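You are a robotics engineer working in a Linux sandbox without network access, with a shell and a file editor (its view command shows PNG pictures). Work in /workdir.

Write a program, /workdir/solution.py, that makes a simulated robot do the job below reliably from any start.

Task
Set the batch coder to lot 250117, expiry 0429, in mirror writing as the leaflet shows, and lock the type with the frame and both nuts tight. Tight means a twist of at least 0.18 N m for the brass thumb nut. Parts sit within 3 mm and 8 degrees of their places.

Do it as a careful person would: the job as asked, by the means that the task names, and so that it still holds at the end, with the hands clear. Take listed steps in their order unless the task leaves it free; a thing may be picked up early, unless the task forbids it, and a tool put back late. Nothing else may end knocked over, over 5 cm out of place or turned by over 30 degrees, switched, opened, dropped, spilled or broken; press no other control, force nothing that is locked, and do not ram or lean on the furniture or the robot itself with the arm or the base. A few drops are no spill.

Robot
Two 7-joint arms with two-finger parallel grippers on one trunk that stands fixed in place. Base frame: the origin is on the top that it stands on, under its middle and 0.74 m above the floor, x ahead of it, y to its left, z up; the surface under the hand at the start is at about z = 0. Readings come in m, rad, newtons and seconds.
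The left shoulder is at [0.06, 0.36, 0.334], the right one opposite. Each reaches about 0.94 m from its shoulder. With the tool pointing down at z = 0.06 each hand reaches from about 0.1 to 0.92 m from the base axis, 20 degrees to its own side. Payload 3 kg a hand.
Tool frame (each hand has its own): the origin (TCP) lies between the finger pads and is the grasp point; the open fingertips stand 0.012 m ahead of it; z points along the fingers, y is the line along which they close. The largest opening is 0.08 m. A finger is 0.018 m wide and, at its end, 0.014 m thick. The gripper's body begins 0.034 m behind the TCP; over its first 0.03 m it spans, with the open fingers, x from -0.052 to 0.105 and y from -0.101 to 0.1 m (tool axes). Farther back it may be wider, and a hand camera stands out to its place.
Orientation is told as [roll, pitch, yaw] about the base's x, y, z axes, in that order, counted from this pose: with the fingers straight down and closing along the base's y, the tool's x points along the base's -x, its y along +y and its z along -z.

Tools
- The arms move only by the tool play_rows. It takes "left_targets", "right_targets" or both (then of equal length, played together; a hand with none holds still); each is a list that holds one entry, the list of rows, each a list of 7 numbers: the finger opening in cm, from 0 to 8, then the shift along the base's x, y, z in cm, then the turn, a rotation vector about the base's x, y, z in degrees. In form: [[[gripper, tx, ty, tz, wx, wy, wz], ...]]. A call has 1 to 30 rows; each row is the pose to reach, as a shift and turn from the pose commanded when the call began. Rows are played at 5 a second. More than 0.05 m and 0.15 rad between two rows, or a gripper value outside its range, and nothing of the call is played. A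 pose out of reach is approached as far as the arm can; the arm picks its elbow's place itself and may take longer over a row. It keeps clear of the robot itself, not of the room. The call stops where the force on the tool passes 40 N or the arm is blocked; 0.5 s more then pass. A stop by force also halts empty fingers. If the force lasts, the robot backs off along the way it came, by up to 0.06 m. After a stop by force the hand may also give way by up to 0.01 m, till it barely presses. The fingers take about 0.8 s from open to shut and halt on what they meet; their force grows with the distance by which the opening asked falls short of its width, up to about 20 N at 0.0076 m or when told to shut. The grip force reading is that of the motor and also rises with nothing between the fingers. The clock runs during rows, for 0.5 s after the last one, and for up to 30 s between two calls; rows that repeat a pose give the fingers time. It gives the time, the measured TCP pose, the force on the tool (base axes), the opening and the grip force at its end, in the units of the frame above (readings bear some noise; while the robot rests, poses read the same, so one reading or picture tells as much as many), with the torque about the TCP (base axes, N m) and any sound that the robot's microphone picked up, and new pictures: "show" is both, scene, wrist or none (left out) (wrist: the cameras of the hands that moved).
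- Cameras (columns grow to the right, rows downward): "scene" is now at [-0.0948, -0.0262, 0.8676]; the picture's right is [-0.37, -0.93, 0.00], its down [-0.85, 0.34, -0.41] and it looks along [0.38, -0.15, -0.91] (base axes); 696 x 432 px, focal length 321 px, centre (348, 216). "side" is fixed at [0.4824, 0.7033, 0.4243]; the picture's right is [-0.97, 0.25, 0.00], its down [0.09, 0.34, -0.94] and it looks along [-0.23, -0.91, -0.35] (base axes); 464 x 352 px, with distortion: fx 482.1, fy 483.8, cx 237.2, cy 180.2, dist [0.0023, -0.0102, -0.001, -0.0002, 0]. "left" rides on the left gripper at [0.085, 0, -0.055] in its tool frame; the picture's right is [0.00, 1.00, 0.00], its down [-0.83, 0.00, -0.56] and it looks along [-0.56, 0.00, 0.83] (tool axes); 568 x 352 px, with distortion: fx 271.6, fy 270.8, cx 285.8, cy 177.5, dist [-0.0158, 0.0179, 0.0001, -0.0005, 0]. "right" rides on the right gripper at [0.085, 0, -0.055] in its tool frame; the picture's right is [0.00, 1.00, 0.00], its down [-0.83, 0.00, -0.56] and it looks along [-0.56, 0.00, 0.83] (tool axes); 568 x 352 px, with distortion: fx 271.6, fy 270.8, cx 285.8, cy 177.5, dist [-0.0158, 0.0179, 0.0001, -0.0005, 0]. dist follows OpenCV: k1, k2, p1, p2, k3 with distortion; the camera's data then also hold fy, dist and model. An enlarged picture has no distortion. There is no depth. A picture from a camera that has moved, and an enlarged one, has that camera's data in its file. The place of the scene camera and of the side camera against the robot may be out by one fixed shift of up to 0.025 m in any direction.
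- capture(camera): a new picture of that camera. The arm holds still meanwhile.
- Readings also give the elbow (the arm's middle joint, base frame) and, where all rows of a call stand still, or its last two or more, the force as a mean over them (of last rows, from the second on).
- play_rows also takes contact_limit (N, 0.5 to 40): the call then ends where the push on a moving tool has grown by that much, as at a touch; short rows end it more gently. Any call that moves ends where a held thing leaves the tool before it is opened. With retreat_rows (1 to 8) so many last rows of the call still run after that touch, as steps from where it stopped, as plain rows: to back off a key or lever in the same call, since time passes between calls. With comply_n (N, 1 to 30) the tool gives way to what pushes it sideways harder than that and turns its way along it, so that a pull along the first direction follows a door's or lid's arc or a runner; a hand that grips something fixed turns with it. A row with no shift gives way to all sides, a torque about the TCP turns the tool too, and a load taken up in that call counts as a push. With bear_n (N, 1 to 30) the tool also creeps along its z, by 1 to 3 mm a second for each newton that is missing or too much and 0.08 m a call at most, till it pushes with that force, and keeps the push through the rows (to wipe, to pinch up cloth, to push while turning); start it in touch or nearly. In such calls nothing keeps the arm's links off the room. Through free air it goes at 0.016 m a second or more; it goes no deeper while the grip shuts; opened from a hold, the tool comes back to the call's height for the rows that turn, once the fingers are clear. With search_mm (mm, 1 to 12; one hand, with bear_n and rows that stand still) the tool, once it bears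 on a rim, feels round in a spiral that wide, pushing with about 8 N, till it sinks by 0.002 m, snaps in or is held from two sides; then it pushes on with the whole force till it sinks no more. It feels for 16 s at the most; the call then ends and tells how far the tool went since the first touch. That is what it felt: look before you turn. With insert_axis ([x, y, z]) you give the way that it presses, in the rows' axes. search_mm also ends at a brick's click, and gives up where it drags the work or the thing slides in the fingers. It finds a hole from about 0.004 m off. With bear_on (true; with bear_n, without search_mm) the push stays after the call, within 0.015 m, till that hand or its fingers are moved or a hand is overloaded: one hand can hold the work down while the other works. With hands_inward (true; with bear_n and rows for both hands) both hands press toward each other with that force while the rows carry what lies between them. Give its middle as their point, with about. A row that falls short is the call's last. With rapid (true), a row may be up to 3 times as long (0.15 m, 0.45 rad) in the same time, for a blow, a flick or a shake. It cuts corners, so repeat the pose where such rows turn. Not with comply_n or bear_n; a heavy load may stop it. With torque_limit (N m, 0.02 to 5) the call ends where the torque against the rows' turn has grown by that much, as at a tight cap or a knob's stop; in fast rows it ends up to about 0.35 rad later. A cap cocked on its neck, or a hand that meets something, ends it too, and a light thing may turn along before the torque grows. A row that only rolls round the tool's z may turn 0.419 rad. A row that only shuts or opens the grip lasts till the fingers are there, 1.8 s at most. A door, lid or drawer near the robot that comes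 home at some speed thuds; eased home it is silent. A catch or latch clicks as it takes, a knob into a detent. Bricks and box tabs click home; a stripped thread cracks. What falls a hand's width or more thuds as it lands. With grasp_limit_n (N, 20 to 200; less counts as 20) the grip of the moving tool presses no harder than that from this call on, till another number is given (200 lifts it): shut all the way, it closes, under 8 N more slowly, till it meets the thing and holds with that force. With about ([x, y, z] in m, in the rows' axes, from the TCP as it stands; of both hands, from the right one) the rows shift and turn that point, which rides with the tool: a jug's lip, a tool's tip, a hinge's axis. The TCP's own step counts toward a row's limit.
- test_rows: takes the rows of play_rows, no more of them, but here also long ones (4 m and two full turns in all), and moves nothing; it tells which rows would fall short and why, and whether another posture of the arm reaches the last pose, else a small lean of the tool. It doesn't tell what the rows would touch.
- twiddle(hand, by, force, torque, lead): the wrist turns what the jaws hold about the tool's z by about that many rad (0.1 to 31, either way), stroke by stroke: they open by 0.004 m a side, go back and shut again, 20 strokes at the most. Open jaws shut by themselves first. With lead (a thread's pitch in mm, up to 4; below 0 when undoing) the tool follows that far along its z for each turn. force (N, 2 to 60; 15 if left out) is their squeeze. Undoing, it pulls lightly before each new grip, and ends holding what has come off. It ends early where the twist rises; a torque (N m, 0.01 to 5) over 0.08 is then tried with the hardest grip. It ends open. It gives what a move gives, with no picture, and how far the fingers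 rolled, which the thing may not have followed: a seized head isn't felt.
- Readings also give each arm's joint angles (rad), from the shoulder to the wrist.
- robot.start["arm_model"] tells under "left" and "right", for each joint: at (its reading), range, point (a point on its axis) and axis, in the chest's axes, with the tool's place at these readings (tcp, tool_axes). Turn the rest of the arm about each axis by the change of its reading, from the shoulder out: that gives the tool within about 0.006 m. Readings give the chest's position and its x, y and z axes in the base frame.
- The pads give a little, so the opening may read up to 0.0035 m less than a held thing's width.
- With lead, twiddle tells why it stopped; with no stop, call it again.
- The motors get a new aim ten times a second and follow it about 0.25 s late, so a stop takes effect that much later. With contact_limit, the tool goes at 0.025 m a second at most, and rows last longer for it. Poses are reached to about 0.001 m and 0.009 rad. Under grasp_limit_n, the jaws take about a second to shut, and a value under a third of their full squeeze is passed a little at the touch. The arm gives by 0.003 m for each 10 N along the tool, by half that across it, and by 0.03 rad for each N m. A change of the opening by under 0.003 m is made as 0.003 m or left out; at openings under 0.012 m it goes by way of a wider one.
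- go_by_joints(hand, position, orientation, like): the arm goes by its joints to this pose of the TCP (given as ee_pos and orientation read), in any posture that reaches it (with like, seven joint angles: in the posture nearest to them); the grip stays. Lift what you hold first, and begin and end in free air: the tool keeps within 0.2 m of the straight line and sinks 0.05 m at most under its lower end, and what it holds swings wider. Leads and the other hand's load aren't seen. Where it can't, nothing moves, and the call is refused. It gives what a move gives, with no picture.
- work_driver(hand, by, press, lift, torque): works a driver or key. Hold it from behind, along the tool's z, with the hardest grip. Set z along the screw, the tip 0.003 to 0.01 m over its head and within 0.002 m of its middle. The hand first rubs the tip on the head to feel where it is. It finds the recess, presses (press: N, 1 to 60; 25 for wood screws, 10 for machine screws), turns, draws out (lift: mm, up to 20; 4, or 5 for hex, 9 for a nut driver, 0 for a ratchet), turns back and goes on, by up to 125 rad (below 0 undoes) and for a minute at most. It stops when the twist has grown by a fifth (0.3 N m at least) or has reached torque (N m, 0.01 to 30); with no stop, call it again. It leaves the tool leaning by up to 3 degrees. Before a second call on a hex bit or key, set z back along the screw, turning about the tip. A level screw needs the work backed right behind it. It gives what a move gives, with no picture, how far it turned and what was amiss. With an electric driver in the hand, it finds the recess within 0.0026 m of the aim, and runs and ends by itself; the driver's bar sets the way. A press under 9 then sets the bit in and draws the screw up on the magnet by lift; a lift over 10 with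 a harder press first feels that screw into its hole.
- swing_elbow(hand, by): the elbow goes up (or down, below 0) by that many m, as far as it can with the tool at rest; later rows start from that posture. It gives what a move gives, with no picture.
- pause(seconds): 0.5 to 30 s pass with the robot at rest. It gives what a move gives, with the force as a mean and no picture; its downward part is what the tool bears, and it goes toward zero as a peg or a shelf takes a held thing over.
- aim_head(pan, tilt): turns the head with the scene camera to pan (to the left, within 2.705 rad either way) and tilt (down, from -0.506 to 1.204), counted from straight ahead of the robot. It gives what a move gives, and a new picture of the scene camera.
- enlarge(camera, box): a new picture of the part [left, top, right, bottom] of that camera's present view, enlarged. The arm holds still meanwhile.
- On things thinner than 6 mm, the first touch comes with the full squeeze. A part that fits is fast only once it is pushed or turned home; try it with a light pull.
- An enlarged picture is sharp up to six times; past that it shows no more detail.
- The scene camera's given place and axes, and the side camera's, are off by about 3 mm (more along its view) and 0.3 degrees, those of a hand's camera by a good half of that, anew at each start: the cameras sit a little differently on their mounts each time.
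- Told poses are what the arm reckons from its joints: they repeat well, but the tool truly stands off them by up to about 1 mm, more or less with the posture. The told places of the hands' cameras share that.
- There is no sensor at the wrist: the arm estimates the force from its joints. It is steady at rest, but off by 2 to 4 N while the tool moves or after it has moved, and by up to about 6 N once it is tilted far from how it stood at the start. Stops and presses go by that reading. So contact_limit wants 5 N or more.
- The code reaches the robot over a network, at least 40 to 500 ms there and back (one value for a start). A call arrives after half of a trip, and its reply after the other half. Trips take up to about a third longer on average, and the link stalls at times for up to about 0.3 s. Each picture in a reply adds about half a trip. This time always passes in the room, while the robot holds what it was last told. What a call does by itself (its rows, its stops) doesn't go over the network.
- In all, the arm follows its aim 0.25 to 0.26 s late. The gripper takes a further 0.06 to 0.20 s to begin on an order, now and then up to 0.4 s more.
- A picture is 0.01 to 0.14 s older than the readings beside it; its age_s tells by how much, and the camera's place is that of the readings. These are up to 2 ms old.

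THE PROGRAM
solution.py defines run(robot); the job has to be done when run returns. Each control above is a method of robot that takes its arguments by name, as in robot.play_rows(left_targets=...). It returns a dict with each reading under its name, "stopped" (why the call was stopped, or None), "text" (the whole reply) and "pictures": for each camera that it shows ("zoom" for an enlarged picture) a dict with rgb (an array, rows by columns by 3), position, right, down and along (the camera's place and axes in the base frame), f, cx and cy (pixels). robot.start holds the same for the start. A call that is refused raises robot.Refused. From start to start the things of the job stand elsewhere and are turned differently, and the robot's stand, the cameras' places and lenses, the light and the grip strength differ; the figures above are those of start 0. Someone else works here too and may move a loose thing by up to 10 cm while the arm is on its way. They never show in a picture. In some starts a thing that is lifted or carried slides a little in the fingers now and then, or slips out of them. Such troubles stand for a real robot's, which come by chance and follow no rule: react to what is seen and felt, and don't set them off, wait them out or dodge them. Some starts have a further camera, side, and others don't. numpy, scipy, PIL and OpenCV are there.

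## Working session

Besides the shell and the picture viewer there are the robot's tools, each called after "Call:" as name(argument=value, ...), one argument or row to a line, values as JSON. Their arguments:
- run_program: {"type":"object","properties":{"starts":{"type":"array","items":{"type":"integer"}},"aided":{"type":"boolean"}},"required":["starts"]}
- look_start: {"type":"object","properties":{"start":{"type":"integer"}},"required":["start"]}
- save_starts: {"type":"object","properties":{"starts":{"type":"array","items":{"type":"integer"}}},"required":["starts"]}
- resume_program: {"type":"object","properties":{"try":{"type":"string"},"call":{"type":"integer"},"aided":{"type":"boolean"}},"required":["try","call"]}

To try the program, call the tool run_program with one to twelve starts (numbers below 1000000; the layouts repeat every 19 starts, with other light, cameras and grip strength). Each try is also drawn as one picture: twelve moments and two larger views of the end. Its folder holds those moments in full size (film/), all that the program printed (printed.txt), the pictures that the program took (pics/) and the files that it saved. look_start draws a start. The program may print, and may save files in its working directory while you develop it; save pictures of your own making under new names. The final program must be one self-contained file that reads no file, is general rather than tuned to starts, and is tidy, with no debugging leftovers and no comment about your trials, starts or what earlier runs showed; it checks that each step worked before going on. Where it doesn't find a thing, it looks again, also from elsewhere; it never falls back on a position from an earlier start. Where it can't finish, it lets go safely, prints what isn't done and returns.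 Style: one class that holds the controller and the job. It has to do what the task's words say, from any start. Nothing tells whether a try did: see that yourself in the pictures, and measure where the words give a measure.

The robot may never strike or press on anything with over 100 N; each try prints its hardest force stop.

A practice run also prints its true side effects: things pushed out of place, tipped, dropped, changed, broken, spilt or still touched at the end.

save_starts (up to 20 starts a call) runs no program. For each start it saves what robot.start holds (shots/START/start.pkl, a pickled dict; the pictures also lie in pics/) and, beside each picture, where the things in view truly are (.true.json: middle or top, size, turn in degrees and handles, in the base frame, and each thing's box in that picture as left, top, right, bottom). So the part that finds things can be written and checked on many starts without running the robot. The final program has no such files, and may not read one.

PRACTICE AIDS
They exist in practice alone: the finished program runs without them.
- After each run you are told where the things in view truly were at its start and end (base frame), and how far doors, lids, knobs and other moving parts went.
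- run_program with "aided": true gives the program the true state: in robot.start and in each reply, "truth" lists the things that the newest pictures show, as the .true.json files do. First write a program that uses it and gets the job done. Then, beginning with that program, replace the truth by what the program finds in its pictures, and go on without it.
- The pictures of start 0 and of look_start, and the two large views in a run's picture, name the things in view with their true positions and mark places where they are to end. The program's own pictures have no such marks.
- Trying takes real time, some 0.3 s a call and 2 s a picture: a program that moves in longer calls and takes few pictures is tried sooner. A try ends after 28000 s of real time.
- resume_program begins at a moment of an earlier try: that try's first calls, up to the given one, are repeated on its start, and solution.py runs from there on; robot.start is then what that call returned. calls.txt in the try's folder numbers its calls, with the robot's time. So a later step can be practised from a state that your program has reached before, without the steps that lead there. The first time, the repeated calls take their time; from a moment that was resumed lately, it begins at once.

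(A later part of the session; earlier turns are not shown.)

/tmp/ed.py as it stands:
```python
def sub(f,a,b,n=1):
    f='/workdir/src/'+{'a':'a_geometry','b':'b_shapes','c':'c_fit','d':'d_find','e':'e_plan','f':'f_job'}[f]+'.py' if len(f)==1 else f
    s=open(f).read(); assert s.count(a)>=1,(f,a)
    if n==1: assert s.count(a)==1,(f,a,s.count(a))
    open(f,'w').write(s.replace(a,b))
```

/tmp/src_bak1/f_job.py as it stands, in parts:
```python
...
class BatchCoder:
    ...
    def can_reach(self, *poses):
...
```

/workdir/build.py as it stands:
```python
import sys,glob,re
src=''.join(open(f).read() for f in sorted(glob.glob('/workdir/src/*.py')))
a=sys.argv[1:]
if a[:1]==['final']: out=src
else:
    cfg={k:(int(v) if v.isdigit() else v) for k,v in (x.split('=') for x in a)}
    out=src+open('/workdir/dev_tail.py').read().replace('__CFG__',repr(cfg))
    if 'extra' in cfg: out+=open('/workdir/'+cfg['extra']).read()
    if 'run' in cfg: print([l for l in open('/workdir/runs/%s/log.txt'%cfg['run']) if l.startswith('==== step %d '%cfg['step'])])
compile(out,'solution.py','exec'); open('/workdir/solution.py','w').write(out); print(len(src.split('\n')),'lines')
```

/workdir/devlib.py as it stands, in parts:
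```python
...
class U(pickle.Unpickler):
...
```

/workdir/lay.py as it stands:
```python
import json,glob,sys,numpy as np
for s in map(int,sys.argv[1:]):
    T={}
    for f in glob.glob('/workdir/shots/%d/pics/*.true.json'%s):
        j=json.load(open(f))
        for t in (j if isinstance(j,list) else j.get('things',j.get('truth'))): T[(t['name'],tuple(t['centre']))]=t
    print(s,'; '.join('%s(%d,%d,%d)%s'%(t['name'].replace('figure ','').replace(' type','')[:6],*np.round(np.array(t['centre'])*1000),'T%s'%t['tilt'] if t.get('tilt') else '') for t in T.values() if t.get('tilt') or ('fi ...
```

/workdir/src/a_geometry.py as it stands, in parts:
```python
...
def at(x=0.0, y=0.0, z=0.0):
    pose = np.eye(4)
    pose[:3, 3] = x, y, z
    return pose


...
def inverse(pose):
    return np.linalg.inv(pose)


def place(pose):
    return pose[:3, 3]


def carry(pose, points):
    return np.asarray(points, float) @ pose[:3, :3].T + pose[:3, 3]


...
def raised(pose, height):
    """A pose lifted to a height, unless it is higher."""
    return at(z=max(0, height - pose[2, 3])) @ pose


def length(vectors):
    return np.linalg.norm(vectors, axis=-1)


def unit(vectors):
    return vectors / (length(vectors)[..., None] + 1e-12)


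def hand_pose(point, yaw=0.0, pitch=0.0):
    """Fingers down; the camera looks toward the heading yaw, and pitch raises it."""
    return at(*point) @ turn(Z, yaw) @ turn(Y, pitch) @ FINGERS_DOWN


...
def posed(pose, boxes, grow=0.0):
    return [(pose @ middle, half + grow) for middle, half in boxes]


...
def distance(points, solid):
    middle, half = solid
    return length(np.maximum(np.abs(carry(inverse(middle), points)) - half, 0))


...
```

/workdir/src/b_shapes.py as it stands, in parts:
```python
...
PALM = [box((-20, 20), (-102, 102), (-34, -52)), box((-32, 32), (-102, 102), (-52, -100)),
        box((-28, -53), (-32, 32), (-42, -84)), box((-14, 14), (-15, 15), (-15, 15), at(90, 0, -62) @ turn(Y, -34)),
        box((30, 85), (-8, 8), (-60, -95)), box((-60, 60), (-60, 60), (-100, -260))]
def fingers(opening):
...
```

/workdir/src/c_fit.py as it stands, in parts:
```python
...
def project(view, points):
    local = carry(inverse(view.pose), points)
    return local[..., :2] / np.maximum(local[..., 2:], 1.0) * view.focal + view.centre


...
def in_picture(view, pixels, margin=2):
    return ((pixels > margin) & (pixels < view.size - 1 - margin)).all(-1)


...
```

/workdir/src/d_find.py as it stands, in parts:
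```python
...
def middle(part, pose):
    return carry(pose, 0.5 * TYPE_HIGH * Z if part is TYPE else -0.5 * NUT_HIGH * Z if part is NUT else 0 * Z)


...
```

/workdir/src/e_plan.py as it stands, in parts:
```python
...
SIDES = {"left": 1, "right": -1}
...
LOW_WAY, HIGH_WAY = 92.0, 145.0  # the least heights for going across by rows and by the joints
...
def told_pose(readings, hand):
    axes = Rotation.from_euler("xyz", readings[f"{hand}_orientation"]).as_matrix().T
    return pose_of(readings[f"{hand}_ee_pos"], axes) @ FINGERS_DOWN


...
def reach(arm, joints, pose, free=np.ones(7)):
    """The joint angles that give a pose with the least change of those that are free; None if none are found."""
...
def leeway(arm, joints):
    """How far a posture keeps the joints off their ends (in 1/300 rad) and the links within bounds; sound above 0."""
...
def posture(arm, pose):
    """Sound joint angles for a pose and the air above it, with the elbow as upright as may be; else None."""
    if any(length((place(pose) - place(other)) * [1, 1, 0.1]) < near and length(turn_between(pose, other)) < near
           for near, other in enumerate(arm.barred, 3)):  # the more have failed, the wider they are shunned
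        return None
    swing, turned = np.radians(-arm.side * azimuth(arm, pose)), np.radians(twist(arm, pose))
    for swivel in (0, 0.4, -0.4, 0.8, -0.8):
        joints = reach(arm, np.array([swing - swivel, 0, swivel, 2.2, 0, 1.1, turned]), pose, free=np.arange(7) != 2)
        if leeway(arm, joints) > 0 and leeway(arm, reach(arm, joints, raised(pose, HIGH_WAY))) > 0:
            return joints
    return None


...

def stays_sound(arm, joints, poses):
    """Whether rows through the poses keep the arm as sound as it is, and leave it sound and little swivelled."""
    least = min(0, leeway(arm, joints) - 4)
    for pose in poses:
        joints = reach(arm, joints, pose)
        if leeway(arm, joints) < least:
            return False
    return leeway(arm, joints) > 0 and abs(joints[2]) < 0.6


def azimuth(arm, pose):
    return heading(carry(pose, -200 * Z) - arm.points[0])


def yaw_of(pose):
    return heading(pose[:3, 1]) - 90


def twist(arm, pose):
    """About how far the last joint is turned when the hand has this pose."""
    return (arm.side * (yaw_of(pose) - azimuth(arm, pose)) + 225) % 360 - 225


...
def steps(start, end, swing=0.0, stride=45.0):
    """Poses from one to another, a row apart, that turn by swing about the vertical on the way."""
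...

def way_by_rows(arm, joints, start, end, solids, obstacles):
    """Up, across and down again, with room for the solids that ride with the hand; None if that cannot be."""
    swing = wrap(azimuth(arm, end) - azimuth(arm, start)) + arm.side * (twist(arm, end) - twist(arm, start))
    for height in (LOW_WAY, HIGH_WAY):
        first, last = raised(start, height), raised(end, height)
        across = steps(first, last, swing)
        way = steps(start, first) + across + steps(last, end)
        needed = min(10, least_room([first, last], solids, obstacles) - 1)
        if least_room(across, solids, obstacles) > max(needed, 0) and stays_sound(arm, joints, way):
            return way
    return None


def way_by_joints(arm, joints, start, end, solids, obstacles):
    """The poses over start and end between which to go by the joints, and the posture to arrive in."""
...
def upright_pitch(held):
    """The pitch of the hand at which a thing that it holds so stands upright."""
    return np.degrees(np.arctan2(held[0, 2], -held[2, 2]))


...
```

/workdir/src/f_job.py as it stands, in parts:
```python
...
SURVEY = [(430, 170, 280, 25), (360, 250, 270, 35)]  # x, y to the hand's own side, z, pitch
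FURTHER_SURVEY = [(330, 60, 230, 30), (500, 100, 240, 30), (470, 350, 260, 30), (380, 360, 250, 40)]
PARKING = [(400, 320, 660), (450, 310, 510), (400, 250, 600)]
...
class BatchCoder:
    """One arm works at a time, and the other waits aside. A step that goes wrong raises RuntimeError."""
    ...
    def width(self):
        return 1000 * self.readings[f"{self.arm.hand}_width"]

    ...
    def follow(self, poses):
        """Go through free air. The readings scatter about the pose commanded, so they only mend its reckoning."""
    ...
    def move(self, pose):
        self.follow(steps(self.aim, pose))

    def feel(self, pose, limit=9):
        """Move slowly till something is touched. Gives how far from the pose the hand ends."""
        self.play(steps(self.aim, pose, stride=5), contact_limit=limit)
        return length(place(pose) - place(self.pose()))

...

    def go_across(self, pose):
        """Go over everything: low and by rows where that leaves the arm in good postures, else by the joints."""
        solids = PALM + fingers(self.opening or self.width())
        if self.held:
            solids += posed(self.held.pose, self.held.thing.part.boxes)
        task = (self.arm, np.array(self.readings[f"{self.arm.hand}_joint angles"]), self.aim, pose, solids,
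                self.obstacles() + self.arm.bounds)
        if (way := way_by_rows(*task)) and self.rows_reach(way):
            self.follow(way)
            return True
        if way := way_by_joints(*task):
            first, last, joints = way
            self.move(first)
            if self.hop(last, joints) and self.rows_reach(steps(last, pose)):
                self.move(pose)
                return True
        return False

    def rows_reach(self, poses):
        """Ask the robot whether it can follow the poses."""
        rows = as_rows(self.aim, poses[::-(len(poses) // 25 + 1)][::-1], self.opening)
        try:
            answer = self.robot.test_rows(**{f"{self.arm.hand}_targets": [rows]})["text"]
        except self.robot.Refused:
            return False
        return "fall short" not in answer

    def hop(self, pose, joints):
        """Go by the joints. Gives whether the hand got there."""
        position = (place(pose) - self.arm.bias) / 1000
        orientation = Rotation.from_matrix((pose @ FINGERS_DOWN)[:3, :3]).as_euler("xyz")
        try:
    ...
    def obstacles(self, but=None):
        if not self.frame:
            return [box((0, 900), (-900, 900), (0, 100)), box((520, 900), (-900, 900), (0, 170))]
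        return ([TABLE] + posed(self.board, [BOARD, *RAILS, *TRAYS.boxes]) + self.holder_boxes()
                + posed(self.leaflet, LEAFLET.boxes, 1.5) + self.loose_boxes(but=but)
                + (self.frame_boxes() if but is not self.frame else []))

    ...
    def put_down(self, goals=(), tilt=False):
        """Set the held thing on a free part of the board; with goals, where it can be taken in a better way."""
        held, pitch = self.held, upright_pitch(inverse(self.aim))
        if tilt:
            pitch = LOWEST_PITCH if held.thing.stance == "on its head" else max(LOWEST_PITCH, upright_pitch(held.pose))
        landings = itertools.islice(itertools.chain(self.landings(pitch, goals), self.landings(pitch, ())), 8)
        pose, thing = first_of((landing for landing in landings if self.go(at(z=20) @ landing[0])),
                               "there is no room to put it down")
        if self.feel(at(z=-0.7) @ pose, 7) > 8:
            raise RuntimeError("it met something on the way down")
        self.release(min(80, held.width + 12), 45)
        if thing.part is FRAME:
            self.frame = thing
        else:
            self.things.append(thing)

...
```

```bash
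cd /workdir; cat > /tmp/t11.py <<'E'
import sys,time; sys.path.insert(0,'/workdir')
from devlib import *
def load(run,step):
    calls,state=U(open('/workdir/runs/%s/state%02d.pkl'%(run,step),'rb')).load()
    job=BatchCoder.__new__(BatchCoder); vars(job).update(state)
    for a in (job.arm,job.other): a.barred=[]
    return job
if __name__=='__main__':
  job=load('035_start39',11)
  arm=job.other; print(arm.hand)
  for z in (53,70,98,145,200):
    pose=hand_pose((254.5,105.9,z),-90)
    swing, turned = np.radians(-arm.side * azimuth(arm, pose)), np.radians(twist(arm, pose))
    for swivel in (0, 0.4, -0.4, 0.8, -0.8):
        joints = reach(arm, np.array([swing - swivel, 0, swivel, 2.2, 0, 1.1, turned]), pose, free=np.arange(7) != 2)
        print(z,swivel,joints,leeway(arm,joints), leeway(arm, reach(arm, joints, raised(pose, HIGH_WAY))))
  print(arm.span)
  print(place(job.holder), [ (t.figure,middle(t.part,t.pose)) for t in job.things])
E
python3 /tmp/t11.py; grep -n "def raised" -A4 src/*.py; sed -n 885,950p runs/035_start39/log.txt | cut -c1-170 | grep -v "^ *\.[0-9]* [0-9.]* r"
```

```text
left
53 0 [ 0.92  0.13  0.    2.94 -0.    0.07 -0.65] 1.5290445260346175 -8.482302712988021
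53 0.4 [ 0.35  0.15  0.4   2.91 -0.6   0.11 -0.23] 10.898527835311045 -0.07475211580652008
53 -0.4 [ 1.48  0.15 -0.4   2.91  0.6   0.11 -1.08] 10.848809879919852 -0.005943320160950449
53 0.8 [-0.14  0.24  0.8   2.86 -1.01  0.21  0.07] 26.750611266635893 7.795281598119397
53 -0.8 [ 1.98  0.24 -0.8   2.86  1.01  0.21 -1.37] 26.701123150061477 -121.75160974027159
70 0 [ 0.92  0.05  0.    2.96 -0.    0.14 -0.65] -2.70133897720215 -8.406074917769901
70 0.4 [ 0.48  0.05  0.4   2.95 -0.14  0.14 -0.55] -2.1475485138279016 -4.156187331190875
70 -0.4 [ 1.36  0.05 -0.4   2.95  0.14  0.14 -0.75] -2.158861877852969 -4.117884657907922
70 0.8 [ 0.01  0.08  0.8   2.94 -0.37  0.15 -0.4 ] 0.7244744848684093 4.473664610841155
70 -0.8 [ 1.82  0.08 -0.8   2.94  0.37  0.15 -0.91] 0.696295733033292 4.555813103520778
98 0 [ 0.92 -0.08  0.    2.97 -0.    0.25 -0.65] -7.367418308032914 -8.37779069639848
98 0.4 [ 0.56 -0.09  0.4   2.97  0.14  0.26 -0.75] -6.885323330928772 -6.9287143832010845
98 -0.4 [ 1.28 -0.09 -0.4   2.97 -0.14  0.26 -0.56] -6.869355626587215 -6.9024453339228575
98 0.8 [ 0.21 -0.11  0.8   2.96  0.31  0.27 -0.86] -4.993513653451709 -1.7809370324888718
98 -0.8 [ 1.63 -0.11 -0.8   2.96 -0.31  0.27 -0.44] -4.963068760955203 -1.7327279921695027
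145 0 [ 0.92 -0.29  0.    2.97 -0.    0.46 -0.65] -8.429098341357122 -8.429098341357122
145 0.4 [ 0.59 -0.31  0.4   2.97  0.26  0.47 -0.83] -6.851240258268065 -6.851240258268065
145 -0.4 [ 1.24 -0.31 -0.4   2.97 -0.26  0.47 -0.48] -6.826375604715418 -6.826375604715418
145 0.8 [ 0.27 -0.37  0.8   2.95  0.55  0.52 -1.03] -0.8462226615768564 -0.8462226615768564
145 -0.8 [ 1.57 -0.37 -0.8   2.95 -0.55  0.52 -0.28] -0.799341856081881 -0.799341856081881
200 0 [ 0.92 -0.49  0.    2.94 -0.    0.69 -0.65] 1.2741732774058434 1.2741732774058434
200 0.4 [ 0.58 -0.52  0.4   2.94  0.3   0.71 -0.87] 3.544886583697826 3.544886583697826
200 -0.4 [ 1.25 -0.52 -0.4   2.93 -0.3   0.71 -0.44] 3.5724328135036565 3.5724328135036565
200 0.8 [ 0.24 -0.64  0.8   2.91  0.63  0.81 -1.1 ] 11.515693445517172 11.515693445517172
200 -0.8 [ 1.59 -0.64 -0.8   2.91 -0.63  0.81 -0.21] 11.56852147324443 11.56852147324443
[[-2.77  2.77]
 [-1.64  1.64]
 [-2.77  2.77]
 [ 0.19  2.95]
 [-2.77  2.77]
 [-0.49  3.03]
 [-3.56  1.99]]
[270.43  80.63  31.89] [('3', array([296.09, -88.22,  20.14])), ('9', array([160.61, -69.22,  20.04])), ('8', array([ 236.46, -134.34,   20.13])), (None, array([357.64, 228.  ,  13.24])), (None, array([406.74, 193.79,  13.37]))]
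src/a_geometry.py:88:def raised(pose, height):
src/a_geometry.py-89-    """A pose lifted to a height, unless it is higher."""
src/a_geometry.py-90-    return at(z=max(0, height - pose[2, 3])) @ pose
src/a_geometry.py-91-
src/a_geometry.py-92-
< find [<upright 9 [419.5 261.5  20.5] y-30 z150 l0 g8 s2.00>,<fit left H[419.5 261.5  37. ] y-30.0 p0.0 o34 c2.3>]
> inspect <upright 9 [419.5 261.5  20.5] y-30 z150 l0 g8 s2.00> <fit left H[419.5 261.5  37. ] y-30.0 p0.0 o34 c2.3>
 .602 860.3 l 11  [420.7 261.   89.7] [  0.    0.  -29.9] F [-0.8, 0.8, -0.4] Tz 0.23 w 33.6 0.0 q3 -0.4 q7 -18   
 > identify [419.5 261.5  20.5]
 < identify <upright 9 [419.7 261.9  19.7] y-30 z-36 l1 g8.00489 s1.64>
< inspect <upright 9 [419.7 261.9  19.7] y-30 z-36 l1 g8.00489 s1.64>
> choose_grasp <upright 9 [419.7 261.9  19.7] y-30 z-36 l1 g8.00489 s1.64> [P[252.9 106.3  24. ] y-90.0 l0.0]
< choose_grasp <fit left H[419.7 261.8  36.2] y-30.2 p0.0 o34 c2.3>
> pick <upright 9 [419.7 261.9  19.7] y-30 z-36 l1 g8.00489 s1.64> <fit left H[419.7 261.8  36.2] y-30.2 p0.0 o34 c2.3>
 .606 863.4 l 3  [420.6 261.5  70.9] [  0.    0.  -29.8] F [0.5, -0.7, 1.1] Tz 0.32 w 33.6 0.0 q3 -0.3 q7 -23   
 .608 865.9 l 8 contac=9 [420.  261.3  35.9] [  0.    0.1 -30.4] F [0.0, 0.2, 1.1] Tz 0.23 w 33.6 0.1 q3 -0.2 q7 -31   
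 .609 867.0 l 1 grasp_=50 [420.1 261.4  35.8] [  0.    0.1 -30.4] F [0.0, 0.1, 1.0] Tz 0.2 w 16.2 23.6 q3 -0.2 q7 -31   
 .610 867.8 l 1  [420.2 261.3  70.8] [  0.    0.  -30.4] F [-0.7, 1.1, -1.2] Tz 0.31 w 16.2 24.1 q3 -0.3 q7 -24   
< pick True
.612 870.1 l 7  [400.5 170.  249.8] [0.1 0.  0.1] F [1.2, 1.2, -2.1] Tz 0.1 w 16.2 24.1 q3 -0.2 q7 34   
!go failed H[252.8 106.1  98. ] y-90.0 p-0.0
> recover
 .613 871.0 l 1  [400.4 169.9 249.6] [0.1 0.  0.1] F [1.0, 1.2, -2.0] Tz 0.1 w 16.2 24.1 q3 -0.2 q7 34   
 > put_down
  .615 873.3 l 7  [420.5 261.2  56.2] [ -0.1  -0.1 -30. ] F [0.1, 0.7, -0.5] Tz 0.41 w 16.2 23.4 q3 -0.3 q7 -30   
  .616 875.4 l 5 contac=7 [419.7 261.2  35.7] [ -0.1  -0.1 -30. ] F [0.6, 0.2, 0.9] Tz 0.27 w 16.2 23.9 q3 -0.2 q7 -35   row 5 (left hand): the force on the tool changed 
  > release 28.20 45
   .617 876.5 l 1 grasp_=50 [419.7 261.1  35.6] [ -0.1  -0.1 -30. ] F [0.4, 0.1, 0.8] Tz 0.26 w 28.2 0.0 q3 -0.2 q7 -35   
   .618 877.6 l 2  [420.  261.   80.6] [  0.   -0.1 -30. ] F [-0.5, 1.6, -0.6] Tz 0.07 w 28.2 0.1 q3 -0.4 q7 -23   
 .620 880.3 l 9  [430.3 169.5 279.3] [ 0.4 25.  -0.1] F [-1.2, 1.2, -0.8] Tz 0.32 w 79.8 0.1 q3 -0.4 q7 21   
 .623 882.4 l 5  [360.6 250.  269.8] [-0.2 34.9  0.1] F [-1.2, -0.2, -0.8] Tz 0.28 w 79.8 0.1 q3 -0.5 q7 18   
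 .626 885.6 l 11  [400.7 320.2 659.4] [0.  0.  0.1] F [-1.0, -0.5, -1.1] Tz 0.21 w 79.8 0.0 q3 -0.4 q7 20   
 > look_over [..]
  > locate_holder [..]
  > locate_frame [..]
  > survey [[..],[..]]
   .642 904.9 l 12  [430.5 169.9 279.4] [ 0.3 25.1  0.3] F [-0.8, 0.3, -0.5] Tz 0.33 w 79.8 0.2 q3 -0.4 q7 21   
   .645 907.1 l 5  [361.1 249.6 269.4] [ 0.  35.2  0.1] F [0.0, 1.1, -0.2] Tz 0.4 w 79.8 0.1 q3 -0.5 q7 17   
> find TYPE 9 [P[253.  106.2  24. ] y-90.0 l0.0]
 > choose_grasp <upright 9 [419.4 261.7  20.5] y-30 z-4 l0 g8 s2.00> [P[253.  106.2  24. ] y-90.0 l0.0]
 < choose_grasp <fit left H[419.4 261.7  37. ] y-30.0 p0.0 o34 c2.3>
< find [<upright 9 [419.4 261.7  20.5] y-30 z-4 l0 g8 s2.00>,<fit left H[419.4 261.7  37. ] y-30.0 p0.0 o34 c2.3>]
> inspect <upright 9 [419.4 261.7  20.5] y-30 z-4 l0 g8 s2.00> <fit left H[419.4 261.7  37. ] y-30.0 p0.0 o34 c2.3>
 .648 911.8 l 11  [420.1 261.4  89.8] [  0.    0.  -30.1] F [1.0, 0.5, 0.3] Tz 0.25 w 33.9 0.1 q3 -0.5 q7 -20   
 > identify [419.4 261.7  20.5]
 < identify <upright 9 [419.1 261.   19.7] y-30 z-30 l1 g8.00566 s1.63>
< inspect <upright 9 [419.1 261.   19.7] y-30 z-30 l1 g8.00566 s1.63>
> choose_grasp <upright 9 [419.1 261.   19.7] y-30 z-30 l1 g8.00566 s1.63> [P[253.  106.2  24. ] y-90.0 l0.0]
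< choose_grasp <fit left H[419.2 261.   36.2] y-30.2 p0.0 o34 c2.3>
> pick <upright 9 [419.1 261.   19.7] y-30 z-30 l1 g8.00566 s1.63> <fit left H[419.2 261.   36.2] y-30.2 p0.0 o34 c2.3>
 .652 915.1 l 3  [420.3 261.1  70.7] [ -0.1   0.  -30.2] F [-1.0, 0.0, 0.8] Tz 0.41 w 33.9 0.1 q3 -0.4 q7 -26   
 .654 917.5 l 8 contac=9 [420.1 261.1  35.5] [  0.    0.  -30.2] F [-0.3, 0.7, 1.1] Tz 0.35 w 33.9 0.1 q3 -0.2 q7 -37   
 .655 918.8 l 1 grasp_=50 [420.  261.1  35.5] [  0.    0.  -30.2] F [-0.6, 0.7, 0.9] Tz 0.32 w 16.2 23.7 q3 -0.2 q7 -37   
 .656 919.9 l 1  [419.5 260.7  70.3] [  0.    0.1 -30.3] F [0.3, 0.3, -1.4] Tz 0.17 w 16.2 24.3 q3 -0.4 q7 -28   
< pick True
.658 922.2 l 7  [400.8 169.7 249.8] [0.  0.2 0.1] F [0.4, 0.3, -1.2] Tz 0.21 w 16.2 23.8 q3 -0.4 q7 37   
!go failed H[253. 106.  98.] y-90.0 p-0.0
> recover
 .659 923.1 l 1  [400.8 169.7 249.6] [0.  0.2 0. ] F [0.4, 0.3, -1.2] Tz 0.21 w 16.2 24.0 q3 -0.4 q7 37   
 > put_down
  .661 925.4 l 7  [420.4 262.   56.3] [  0.    0.1 -29.8] F [-0.3, 0.9, -0.1] Tz 0.28 w 16.2 24.3 q3 -0.4 q7 -34   
  .662 927.1 l 5 contac=7 [420.8 261.8  35.8] [ -0.1   0.1 -29.8] F [0.9, 1.1, -0.7] Tz 0.41 w 16.2 24.1 q3 -0.3 q7 -39   
  > release 28.20 45
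   .663 928.4 l 1 grasp_=50 [420.7 261.8  35.8] [ -0.1   0.1 -29.8] F [0.8, 1.1, -0.6] Tz 0.41 w 28.2 0.0 q3 -0.3 q7 -39   
   .664 929.5 l 2  [420.6 261.7  80.4] [  0.    0.2 -29.9] F [-0.1, 1.1, -1.9] Tz 0.3 w 28.2 0.1 q3 -0.6 q7 -25   
 .665 931.1 l 2  [420.7 261.4 144. ] [ -0.1   0.2 -30. ] F [1.8, 0.0, -0.8] Tz 0.31 w 79.5 0.1 q3 -0.7 q7 -6   
```

```bash
cd /workdir; python3 - <<'E'
exec(open('/tmp/ed.py').read())
sub('e','''* [1, 1, 0.1]) < near and''','''* [1, 1, 0.05]) < near and''')
sub('e','''        if leeway(arm, joints) > 0 and leeway(arm, reach(arm, joints, raised(pose, HIGH_WAY))) > 0:
            return joints''','''        if leeway(arm, joints) > 0 and all(leeway(arm, reach(arm, joints, raised(pose, height))) > 0
                                           for height in (LOW_WAY, HIGH_WAY)):
            return joints''')
sub('e','''def stays_sound(arm, joints, poses):
    """Whether rows through the poses keep the arm as sound as it is, and leave it sound and little swivelled."""''','''def stays_sound(arm, joints, poses, swivel):
    """Whether rows through the poses keep the arm as sound as it is, and leave it sound and swivelled by less."""''')
sub('e','abs(joints[2]) < 0.6','abs(joints[2]) < swivel')
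sub('e','def way_by_rows(arm, joints, start, end, solids, obstacles):','def way_by_rows(arm, joints, start, end, solids, obstacles, swivel):')
sub('e','stays_sound(arm, joints, way):','stays_sound(arm, joints, way, swivel):')
s=open('src/f_job.py').read()
a=s.index('    def go_across(self, pose):'); b=s.index('    def rows_reach(')
s=s[:a]+'''    def go_across(self, pose):
        """Go over everything: low and by rows where that leaves the arm in good postures, else by the joints."""
        return self.go_by_rows(pose, 0.6) or self.go_by_joints(pose) or self.go_by_rows(pose, 2.0)

    def route(self, pose):
        """What it takes to plan a way to a pose."""
        solids = PALM + fingers(self.opening or self.width())
        if self.held:
            solids += posed(self.held.pose, self.held.thing.part.boxes)
        joints = np.array(self.readings[f"{self.arm.hand}_joint angles"])
        return self.arm, joints, self.aim, pose, solids, self.obstacles() + self.arm.bounds

    def go_by_rows(self, pose, swivel):
        way = way_by_rows(*self.route(pose), swivel)
        if not way or not self.rows_reach(way):
            return False
        self.follow(way)
        return True

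    def go_by_joints(self, pose):
        way = way_by_joints(*self.route(pose))
        if not way:
            return False
        first, last, joints = way
        self.move(first)
        if not self.hop(last, joints) or not self.rows_reach(steps(last, pose)):
            return False
        self.move(pose)
        return True

'''+s[b:]
open('src/f_job.py','w').write(s)
sub('f','if self.feel(at(z=-0.7) @ pose, 7) > 8:','if self.feel(at(z=-0.7 if tilt else 0.5) @ pose, 7) > 8:')
E
cat > /tmp/cover.py <<'E'
import sys,time; sys.path.insert(0,'/workdir'); sys.path.insert(0,'/tmp')
from t11 import *
job=load('035_start39',11)
def covered(stops,pts):
    ok=np.zeros(len(pts),bool)
    for arm in (job.arm,job.other):
        for x,y,z,p in stops:
            pose=hand_pose((x,y*arm.side,z),pitch=p)
            if not can_reach(arm,pose): print('cannot',arm.hand,x,y,z,p); continue
            c=arm.camera; c.pose=pose@c.mount
            bl=posed(pose,fingers(80),1.0)
            for i,s in enumerate(pts):
                if not ok[i] and unit(place(c.pose)-s)[2]>0.72 and in_picture(c,project(c,s),14):
                    ray=np.linspace(place(c.pose),s,120)
                    ok[i]=all(distance(ray,b).min()>0 for b in bl)
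    return ok
xs=np.arange(680,-21,-20); ys=np.arange(560,-561,-20)
pts=np.array([(x,y,15.) for x in xs for y in ys])
extra=eval(sys.argv[1]) if len(sys.argv)>1 else []
a=covered(SURVEY,pts); b=covered(FURTHER_SURVEY,pts); c=covered(extra,pts)
for i,x in enumerate(xs): print('%4d'%x,''.join('#' if a[i*len(ys)+j] else '+' if b[i*len(ys)+j] else 'o' if c[i*len(ys)+j] else '.' for j in range(len(ys))))
E
python3 /tmp/cover.py "[(290,130,220,45),(340,330,240,55)]"; python3 lay.py 16 3 2 | cut -c1-200 | head -70
```

```text
 680 .........................................................
 660 ...........###################################...........
 640 ..++++++++++################+################++++++++++..
 620 ....++++++++################+################++++++++....
 600 ....+++++++++##############+++##############+++++++++....
 580 .....++#+++++##############+++##############+++++#++.....
 560 +....+###++++##############+++##############++++###+....+
 540 +++++####++++##############+++##############++++####+++++
 520 +++++###############################################+++++
 500 ++++#################################################++++
 480 +##+#################################################+##+
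 460 +#######################################################+
 440 #########################################################
 420 #########################################################
 400 #########################################################
 380 #########################################################
 360 #########################################################
 340 #########################################################
 320 #########################################################
 300 #########################################################
 280 #########################################################
 260 #########################################################
 240 #########################################################
 220 #########################################################
 200 #########################################################
 180 +#######################################################+
 160 +#######################################################+
 140 ++#####################################################++
 120 +++###################################################+++
 100 ..ooooooooooooooooooooooooooooooooooooooooooooooooooooo..
  80 ...ooooooooooooooooooooooooooooooooooooooooooooooooooo...
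  60 .....ooooooooooooooooooooooooooooooooooooooooooooooo.....
  40 .......ooooooooooooooooooooooooooooooooooooooooooo.......
  20 ..............ooooooooooooooooooooooooooooo..............
   0 ................oooooooooooo.oooooooooooo................
 -20 .........................................................
16 one(99,135,13); nine(183,-191,7)T90
3 one(122,54,13)
2 two(278,434,7)T90; seven(140,-187,13); nine(161,67,7)T90
```

```bash
cd /workdir; python3 - <<'E'
exec(open('/tmp/ed.py').read())
sub('f','FURTHER_SURVEY = [(330, 60, 230, 30), (500, 100, 240, 30), (470, 350, 260, 30), (380, 360, 250, 40)]','FURTHER_SURVEY = [(300, 90, 220, 42), (500, 100, 240, 30), (470, 350, 260, 30), (350, 330, 240, 50)]')
E
python3 /tmp/cover.py | tail -14; cat /tmp/t_order.py | head -50; timeout 500 python3 /tmp/t_order.py - 16 3 2
```

```text
 240 #########################################################
 220 #########################################################
 200 #########################################################
 180 +#######################################################+
 160 +#######################################################+
 140 ++#####################################################++
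 120 .++###################################################++.
 100 ..+++++++++++++++++++++++++++++++++++++++++++++++++++++..
  80 ...+++++++++++++++++++++++++++++++++++++++++++++++++++...
  60 .....+++++++++++++++++++++++++++++++++++++++++++++++.....
  40 .......+++++++++++++++++++++++++++++++++++++++++++.......
  20 .........................................................
   0 .........................................................
 -20 .........................................................
import sys; A=sys.argv[1:]; sys.argv=sys.argv[:1]
exec(open('/tmp/t_plan.py').read().split("if __name__")[0])
rng=np.random.default_rng(int(A[0])) if A and A[0]!='-' else None
for s in (map(int,A[1:]) if A[1:] else range(19)):
  job=layout(s,rng); out=[]
  for k,fig in enumerate(list(LOT+EXPIRY)+[None,None]):
    c=[t for t in job.things if t.figure==fig]
    if not c: out.append('no %s'%fig); continue
    t=min(c,key=lambda t:t.stance!='upright')
    goals=[job.holder@POCKETS[k].pose] if t.part is TYPE else [job.holder@at(69,0,17)@turn(Z,y) for y in range(0,360,30)]
    G=[];seen=set()
    for g in ranked_grasps(t,goals,job.obstacles(but=t),list(job.arms.values())):
        key=(g.arm.hand,round(upright_pitch(inverse(g.pose))),round(yaw_of(g.pose)/45))
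        if key in seen: continue
        seen.add(key); G.append(g)
        if G[0].cost<9 or len(G)>3: break
    if not G or G[0].cost>=9 or G[0].margin<1: out.append('\n    %s %s (%d,%d) top%d: '%(fig,t.stance,*middle(t.part,t.pose)[:2],heading(t.pose[:3,2]))+'; '.join('%s %s y%d p%d c%.1f m%d w%d'%(g.use,g.arm.hand[0],yaw_of(g.pose)%360,round(upright_pitch(inverse(g.pose))),g.cost,g.margin,g.width) for g in G))
    job.things=[o for o in job.things if o is not t]
  print(s,*out)
16 
    7 upright (217,-380) top0: move l y150 p0 c10.8 m3 w13; move r y331 p54 c11.7 m3 w13; move r y331 p46 c11.8 m3 w13; move l y162 p0 c12.2 m3 w13 
    9 on its wide side (183,-191) top138: move l y160 p0 c11.5 m1 w17; move l y340 p0 c11.5 m1 w17; move l y138 p20 c12.8 m1 w17; move l y318 p-20 c12.8 m1 w17
3
2
```

```bash
cd /workdir; sed -n 395,560p runs/035_start19/log.txt | grep -v "refused\|identify\|^ *\.[0-9]* [0-9.]* l [13]  \[399" | sed 's/  */ /g; s/\[ /[/g' | cut -c1-190 | head -70; cat > /tmp/t12.py <<'E'
import sys; sys.path.insert(0,'/workdir')
from devlib import *
out=[]
for f in glob.glob('/workdir/runs/*/joints.pkl'):
    try: J=pickle.load(open(f,'rb'))
    except Exception: continue
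    for n,name,h,r,kw in J:
        p=told_pose(r,h); w=carry(p,-200*Z); d=length(w[:2]-[60,-360*SIDES[h]])
        out.append((d,f.split('/')[-2],n,h,place(p).round(),round(yaw_of(p)),round(upright_pitch(inverse(p)))))
out.sort(key=lambda o:o[0]); last=None
for o in out[:60]:
    if last is None or o[1]!=last[1] or abs(o[0]-last[0])>8: print(o); last=o
E
python3 /tmp/t12.py
```

```text
 > choose_grasp <upright 7 [216.9 -398.6 20.1] y37 z164 l0 g8.0151 s1.68> [P[288.2 -61.3 24. ] y86.6 l0.0]
 < choose_grasp <fit left H[216.9 -398.5 36.6] y-165.5 p0.0 o37 c8.7>
< find [<upright 7 [216.9 -398.6 20.1] y37 z164 l0 g8.0151 s1.68>,<fit left H[216.9 -398.5 36.6] y-165.5 p0.0 o37 c8.7>]
> inspect <upright 7 [216.9 -398.6 20.1] y37 z164 l0 g8.0151 s1.68> <fit left H[216.9 -398.5 36.6] y-165.5 p0.0 o37 c8.7>
 .294 379.7 l 2 [288.8 -44.7 144.5] [0. 0. -93.5] F [-0.7, 0.0, 0.4] Tz -0.1 w 37.1 0.0 q3 -0.1 q7 -34 
 .296 383.6 l 14 [399.6 170. 249.6] [0.3 -0.1 0.1] F [-1.4, -0.2, 2.0] Tz 0.02 w 37.1 0.0 q3 -0.3 q7 36 
 !go failed H[216.9 -398.6 90.1] y-165.5 p0.0
 !go failed H[216.9 -398.6 90.1] y149.5 p0.0
 !go failed H[216.9 -398.6 130.1] y-165.5 p0.0
 !go failed H[216.9 -398.6 130.1] y149.5 p0.0
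 .311 400.2 l HOP hand=left [264.7 -385.7 144.5] [0. 0.2 -165.7] F [-0.3, 1.2, 1.9] Tz -0.09 w 37.1 0.1 q3 0.4 q7 -83 
 .313 401.3 l 1 [265.2 -386.2 129.5] [0. 0.2 -165.6] F [-0.8, 1.9, 2.2] Tz -0.17 w 37.1 0.0 q3 0.4 q7 -82 
< inspect <upright 7 [218.9 -398.7 19.8] y36 z-138 l0 g8.01669 s1.64>
> choose_grasp <upright 7 [218.9 -398.7 19.8] y36 z-138 l0 g8.01669 s1.64> [P[288.2 -61.3 24. ] y86.6 l0.0]
< choose_grasp <fit left H[218.9 -398.7 36.3] y-165.9 p0.0 o37 c8.7>
> pick <upright 7 [218.9 -398.7 19.8] y36 z-138 l0 g8.01669 s1.64> <fit left H[218.9 -398.7 36.3] y-165.9 p0.0 o37 c8.7>
 .test row 3 (row 3: the other arm; short by 0.01 m and 0.0 rad; no clear posture from here; it does with the tool turned by [-0.227, 0.14, 0.0] rad about the base axes
 .318 408.6 l 23 [399.8 170.4 249.1] [-0.2 0. 0.2] F [-0.4, -2.0, 1.6] Tz 0.02 w 37.1 0.0 q3 0.0 q7 28 
 .test row 22 (row 22: the other arm; short by 0.029 m and 0.14 rad; no clear posture from here; it does with the tool turned by [-0.227, 0.14, 0.0] rad about the base 
 !go failed H[218.9 -398.7 71.3] y-165.9 p0.0
< pick False
> find TYPE 7 [P[288.2 -61.3 24. ] y86.6 l0.0]
 > choose_grasp <upright 7 [218.9 -398.7 19.8] y36 z-138 l0 g8.01669 s1.64> [P[288.2 -61.3 24. ] y86.6 l0.0]
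 < choose_grasp <move left H[220.5 -397.5 35.9] y-143.9 p-20.0 o34 c11.5>
< find [<upright 7 [218.9 -398.7 19.8] y36 z-138 l0 g8.01669 s1.64>,<move left H[220.5 -397.5 35.9] y-143.9 p-20.0 o34 c11.5>]
> inspect <upright 7 [218.9 -398.7 19.8] y36 z-138 l0 g8.01669 s1.64> <move left H[220.5 -397.5 35.9] y-143.9 p-20.0 o34 c11.5>
 .test row 13 (row 13: the other arm; short by 0.027 m and 0.14 rad; no clear posture from here; it does with the tool turned by [-0.262, 0.035, 0.0] rad about the base
 .test row 13 (row 13: the other arm; short by 0.027 m and 0.14 rad; no clear posture from here; it does with the tool turned by [-0.262, 0.035, 0.0] rad about the base
 !go failed H[218.9 -398.7 89.8] y171.1 p0.0
 .327 418.9 l 20 [258.6 -369.2 129.3] [0. 0.1 -144.1] F [0.3, 1.3, 2.0] Tz -0.04 w 34.2 0.0 q3 0.4 q7 -60 
< inspect <upright 7 [218.8 -398.9 19.7] y36 z-133 l0 g8.01669 s1.65>
> choose_grasp <upright 7 [218.8 -398.9 19.7] y36 z-133 l0 g8.01669 s1.65> [P[288.2 -61.3 24. ] y86.6 l0.0]
< choose_grasp <move left H[220.4 -397.8 35.8] y-143.9 p-20.0 o34 c11.5>
> pick <upright 7 [218.8 -398.9 19.7] y36 z-133 l0 g8.01669 s1.65> <move left H[220.4 -397.8 35.8] y-143.9 p-20.0 o34 c11.5>
 .331 422.4 l 5 [220.4 -398.3 70.3] [0.1 -19.9 -144. ] F [0.7, 1.8, 1.2] Tz 0.26 w 34.2 0.0 q3 0.6 q7 -68 
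 .333 424.8 l 8 contac=9 [219.5 -397.9 34.5] [0.1 -19.9 -144. ] F [0.2, 0.2, 0.6] Tz 0.13 w 34.2 0.0 q3 0.5 q7 -68 
 .334 425.9 l 1 grasp_=50 [219.7 -397.7 34.5] [0.3 -20.3 -144. ] F [0.1, 0.3, 0.6] Tz 0.16 w 16.3 26.0 q3 0.5 q7 -69 
 .335 426.8 l 1 [219.7 -397.9 69.4] [0.2 -20.3 -144. ] F [0.8, 1.1, 0.6] Tz 0.0 w 16.3 26.1 q3 0.6 q7 -68 
< pick True
> put_down [P[288.2 -61.3 24. ] y86.6 l0.0] False
 .336 428.0 l 2 [219.7 -397.4 143.7] [0.2 -20.3 -144. ] F [0.1, 0.1, -0.6] Tz 0.04 w 16.3 26.1 q3 0.6 q7 -67 
 .337 431.3 l HOP hand=left [438.7 157.6 143.9] [0.2 -19.8 -60. ] F [-0.5, -0.3, 1.6] Tz -0.22 w 16.3 26.1 q3 0.0 q7 -80 
 .339 432.5 l 2 [439. 157.2 55.3] [0.1 -19.8 -60. ] F [-1.6, -0.1, 1.4] Tz 0.02 w 16.3 25.8 q3 0.1 q7 -122 
 .340 434.2 l 5 contac=7 [438.3 157. 35. ] [-0.3 -20.1 -59.9] F [-2.3, 1.8, 3.1] Tz 0.0 w 16.3 25.9 q3 0.1 q7 -130 
 > release 28.30 45
 .341 435.2 l 1 grasp_=50 [438.3 157. 34.9] [-0.3 -20. -59.9] F [-2.4, 1.9, 3.2] Tz -0.01 w 28.5 0.0 q3 0.1 q7 -130 
 .342 436.3 l 2 [438.1 157.3 80. ] [-0.3 -20. -59.9] F [-2.5, 1.8, 1.0] Tz -0.01 w 28.5 0.1 q3 0.1 q7 -110 
> find TYPE 7 [P[288.2 -61.3 24. ] y86.6 l0.0]
 > choose_grasp <upright 7 [440. 155.6 20.5] y120 z120 l0 g8 s2.00> [P[288.2 -61.3 24. ] y86.6 l0.0]
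 < choose_grasp <fit left H[440. 155.6 37. ] y-60.0 p0.0 o34 c0.1>
< find [<upright 7 [440. 155.6 20.5] y120 z120 l0 g8 s2.00>,<fit left H[440. 155.6 37. ] y-60.0 p0.0 o34 c0.1>]
> inspect <upright 7 [440. 155.6 20.5] y120 z120 l0 g8 s2.00> <fit left H[440. 155.6 37. ] y-60.0 p0.0 o34 c0.1>
 .344 439.0 l 5 [439.7 155.5 90.1] [0.1 -0.1 -60. ] F [-0.9, 0.2, 1.9] Tz -0.07 w 34.6 0.1 q3 -0.5 q7 -42 
< inspect <upright 7 [439.8 154.8 19.4] y120 z-75 l0 g8.01669 s1.64>
> choose_grasp <upright 7 [439.8 154.8 19.4] y120 z-75 l0 g8.01669 s1.64> [P[288.2 -61.3 24. ] y86.6 l0.0]
< choose_grasp <fit left H[439.8 154.8 35.9] y-59.9 p0.0 o34 c0.1>
> pick <upright 7 [439.8 154.8 19.4] y120 z-75 l0 g8.01669 s1.64> <fit left H[439.8 154.8 35.9] y-59.9 p0.0 o34 c0.1>
 .348 442.1 l 3 [439.3 155.3 69.9] [0. -0.1 -60. ] F [-0.5, -0.6, 2.7] Tz 0.01 w 34.6 0.0 q3 -0.4 q7 -46 
 .350 444.3 l 7 contac=9 [439.3 154.8 35.2] [0.1 -0.1 -60. ] F [0.4, 1.1, 1.5] Tz -0.11 w 34.6 0.1 q3 -0.3 q7 -51 
 .351 445.5 l 1 grasp_=50 [439.3 154.7 35.4] [0.1 -0.1 -60. ] F [0.6, 1.1, 1.7] Tz -0.11 w 16.3 25.9 q3 -0.3 q7 -51 
 .352 446.4 l 1 [439.2 154.7 71.1] [0.1 -0.1 -60.1] F [-1.1, 0.6, 0.8] Tz -0.11 w 16.3 25.7 q3 -0.4 q7 -45 
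< pick True
.354 449.0 l 8 [287. -61.8 97.3] [-0.2 0.2 -93.3] F [1.1, 1.2, 2.2] Tz 0.02 w 16.3 26.1 q3 -0.2 q7 -37 
> look_at_work arr
 held 355 TYPE P[287.5 -61.8 68.5] y86.7 l0.4 moved [-0.08 0.09 -0.37 0.02 -0. 0.05] share 0.83
 fit 355 HOLDER P[306.8 -20.2 31.7] y86.6 l0.2 moved [-0.29 -0.11 -0.27 0.09 -0.19 0.03] share 0.99
.356 450.1 l 1 [288.6 -61.2 77.1] [0.2 0. -93.3] F [-0.8, 0.7, 2.1] Tz 0.08 w 16.3 26.2 q3 -0.2 q7 -38 
.357 451.4 l 3 contac=9 [287.9 -61.6 65.7] [0.2 0. -93.2] F [0.2, -0.8, 2.0] Tz 0.05 w 16.3 26.1 q3 -0.2 q7 -39 
> look_at_work arr
 held 358 TYPE P[288.4 -61.3 37.3] y86.8 l0.0 moved [0.65 -0.16 0.5 0.04 -0. 0.09] share 0.92Traceback (most recent call last):
  File "/tmp/t12.py", line 7, in <module>
    for n,name,h,r,kw in J:
        ^^^^^^^^^^^^^
ValueError: not enough values to unpack (expected 5, got 4)
```

```bash
cd /workdir; sed -i 's/for n,name,h,r,kw in J:/for n,name,h,r,*kw in J:/' /tmp/t12.py; python3 /tmp/t12.py
```

```text
(np.float64(157.75655003528354), '021_start14', 143, 'right', array([206., 297.,  72.]), -175, 0)
(np.float64(158.72467940217157), '019_start14', 114, 'right', array([206., 297.,  72.]), -164, 0)
(np.float64(159.25478247458452), '021_start14', 147, 'right', array([206., 297.,  71.]), -175, 0)
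(np.float64(159.43707034680102), '019_start14', 115, 'right', array([206., 297.,  67.]), -164, 0)
(np.float64(159.64726065553182), '021_start14', 148, 'right', array([206., 297., 350.]), -175, 0)
(np.float64(159.70419105694398), '035_start39', 150, 'left', array([ 281., -278.,  270.]), -120, 40)
(np.float64(164.29061934913034), '034_start20', 326, 'right', array([223., 336., 131.]), -205, 0)
(np.float64(166.10550954561987), '033_start1', 794, 'right', array([226., 364., 130.]), -171, 0)
(np.float64(166.11267836154107), '034_start20', 419, 'right', array([224., 336., 131.]), -205, 0)
(np.float64(171.70903330595), '035_start47', 425, 'left', array([ 221., -298.,  144.]), -132, 0)
(np.float64(172.0181465135944), '034_start28', 450, 'left', array([ 220., -298.,  145.]), -132, 0)
(np.float64(172.4104944912301), '035_start47', 422, 'left', array([ 221., -298.,  116.]), -132, 0)
(np.float64(172.55144742130204), '034_start28', 657, 'left', array([ 221., -299.,  116.]), -132, 0)
(np.float64(187.27460938863857), '034_start28', 573, 'left', array([ 181., -216.,  155.]), -87, 0)
(np.float64(193.31901212128992), '034_start20', 1247, 'right', array([218., 246., 171.]), -250, 1)
(np.float64(194.38339503036116), '033_start1', 710, 'right', array([214., 241., 170.]), -251, 0)
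(np.float64(194.42301681481595), '034_start20', 1001, 'right', array([218., 244., 172.]), -251, 0)
(np.float64(194.69288636208566), '033_start1', 712, 'right', array([214., 241., 170.]), -251, 0)
(np.float64(194.79743788208475), '034_start20', 1227, 'right', array([217., 244., 171.]), -250, 0)
```

```bash
cd /workdir; python3 build.py
```

```text
1602 lines
```

Call:
run_program(
  starts=[54,36],
)

```text
start 54: the program ran to its end; ended at 356 s after 304 calls; force stops 0; side effects: coder type is still touched; picture: runs/038_start54/film.png
truly, at the start (base frame, m): blue type holder middle [0.32, -0.07, 0.029], turned -90.0 degrees; figure zero type middle [0.484, 0.188, 0.021], turned 64.0 degrees; figure zero type middle [0.405, 0.044, 0.021], turned 88.0 degrees; figure one type middle [0.347, 0.134, 0.021], turned -81.0 degrees; figure one type middle [0.099, 0.135, 0.013], turned -129.0 degrees; figure two type middle [0.206, -0.135, 0.021], turned 20.0 degrees; figure two type middle [0.286, 0.044, 0.021], turned 126.0 degrees; figure four type middle [0.397, -0.194, 0.021], turned 133.0 degrees; figure five type middle [0.391, -0.372, 0.021], turned 68.0 degrees; figure seven type middle [0.217, -0.38, 0.021], turned 61.0 degrees; figure nine type middle [0.183, -0.191, 0.007], turned 102.0 degrees; locking frame middle [0.435, -0.07, 0.019], turned -90.0 degrees; brass thumb nut middle [0.468, 0.111, 0.014], turned -5.0 degrees; brass thumb nut middle [0.472, -0.24, 0.014], turned -123.0 degrees; coder leaflet middle [0.616, -0.168, 0.133], turned -91.0 degrees; figure three type middle [0.345, -0.239, 0.021], turned -88.0 degrees
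truly, at the end (base frame, m): blue type holder middle [0.32, -0.07, 0.029], turned -90.0 degrees; figure zero type middle [0.336, -0.079, 0.037], turned -89.0 degrees; figure zero type middle [0.405, 0.044, 0.021], turned 87.0 degrees; figure one type middle [0.336, -0.062, 0.037], turned -89.0 degrees; figure one type middle [0.101, 0.136, 0.2], turned -140.0 degrees; figure two type middle [0.336, -0.113, 0.037], turned -90.0 degrees; figure two type middle [0.286, 0.044, 0.021], turned 126.0 degrees; figure four type middle [0.397, -0.194, 0.021], turned 133.0 degrees; figure five type middle [0.336, -0.096, 0.037], turned -91.0 degrees; figure seven type middle [0.217, -0.38, 0.021], turned 61.0 degrees; figure nine type middle [0.437, 0.176, 0.021], turned 120.0 degrees; locking frame middle [0.435, -0.07, 0.019], turned -90.0 degrees; brass thumb nut middle [0.468, 0.111, 0.014], turned -5.0 degrees; brass thumb nut middle [0.472, -0.24, 0.014], turned -123.0 degrees; coder work board middle [0.35, -0.07, 0.008], turned -90.0 degrees
Trouble with type 5, a 1: it met something on the way down
Trouble with type 5, a 1: the arm fell short
Trouble with type 5, a 1: the arm fell short
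Trouble with type 5, a 1: the arm fell short
Trouble with type 5, a 1: the arm fell short
Trouble with type 5, a 1: the arm fell short
Trouble with clearing the hands: the arm fell short
Trouble with clearing the hands: the arm fell short
Trouble with clearing the hands: the arm fell short
Trouble with clearing the hands: the arm fell short
Trouble with clearing the hands: the arm fell short
Trouble with clearing the hands: the arm fell short
Not done: type 5, a 1; type 6, a 7; type 7, a 0; type 8, a 4; type 9, a 2; type 10, a 9; the frame; nut 1; nut 2

start 36: the program ran to its end; ended at 1032 s after 714 calls; force stops 0; side effects: none; picture: runs/038_start36/film.png
truly, at the start (base frame, m): blue type holder middle [0.27, 0.03, 0.029], turned -90.0 degrees; figure zero type middle [0.385, 0.313, 0.021], turned 125.0 degrees; figure zero type middle [0.337, 0.057, 0.021], turned -178.0 degrees; figure one type middle [0.428, 0.222, 0.021], turned 27.0 degrees; figure one type middle [0.243, 0.355, 0.021], turned 166.0 degrees; figure two type middle [0.167, -0.004, 0.021], turned 90.0 degrees; figure two type middle [0.167, 0.244, 0.021], turned -139.0 degrees; figure four type middle [0.295, -0.185, 0.021], turned -98.0 degrees; figure five type middle [0.401, -0.205, 0.021], turned -10.0 degrees; figure seven type middle [0.194, 0.066, 0.021], turned -178.0 degrees; figure nine type middle [0.109, 0.072, 0.01], turned 91.0 degrees; locking frame middle [0.385, 0.03, 0.019], turned -90.0 degrees; brass thumb nut middle [0.316, 0.202, 0.014], turned -96.0 degrees; brass thumb nut middle [0.449, -0.157, 0.014], turned -3.0 degrees; coder leaflet middle [0.575, 0.03, 0.133], turned -90.0 degrees; coder work board middle [0.3, 0.03, 0.008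], turned -90.0 degrees
truly, at the end (base frame, m): blue type holder middle [0.27, 0.03, 0.029], turned -91.0 degrees; figure zero type middle [0.286, 0.021, 0.037], turned 89.0 degrees; figure zero type middle [0.254, 0.004, 0.037], turned 90.0 degrees; figure one type middle [0.286, 0.038, 0.037], turned -91.0 degrees; figure one type middle [0.287, 0.055, 0.037], turned -91.0 degrees; figure two type middle [0.254, 0.039, 0.037], turned -91.0 degrees; figure two type middle [0.286, -0.013, 0.037], turned -91.0 degrees; figure four type middle [0.254, 0.021, 0.037], turned -91.0 degrees; figure five type middle [0.286, 0.004, 0.037], turned -91.0 degrees; figure seven type middle [0.287, 0.072, 0.037], turned -91.0 degrees; figure nine type middle [0.255, 0.055, 0.037], turned -91.0 degrees; locking frame middle [0.271, 0.029, 0.035], turned -91.0 degrees; brass thumb nut middle [0.271, 0.099, 0.043], turned -133.0 degrees; brass thumb nut middle [0.269, -0.039, 0.043], turned 67.0 degrees
Trouble with type 6, a 7: it does not go into its pocket
Trouble with type 10, a 9: it slipped out of the fingers
The coder is set and locked.
```

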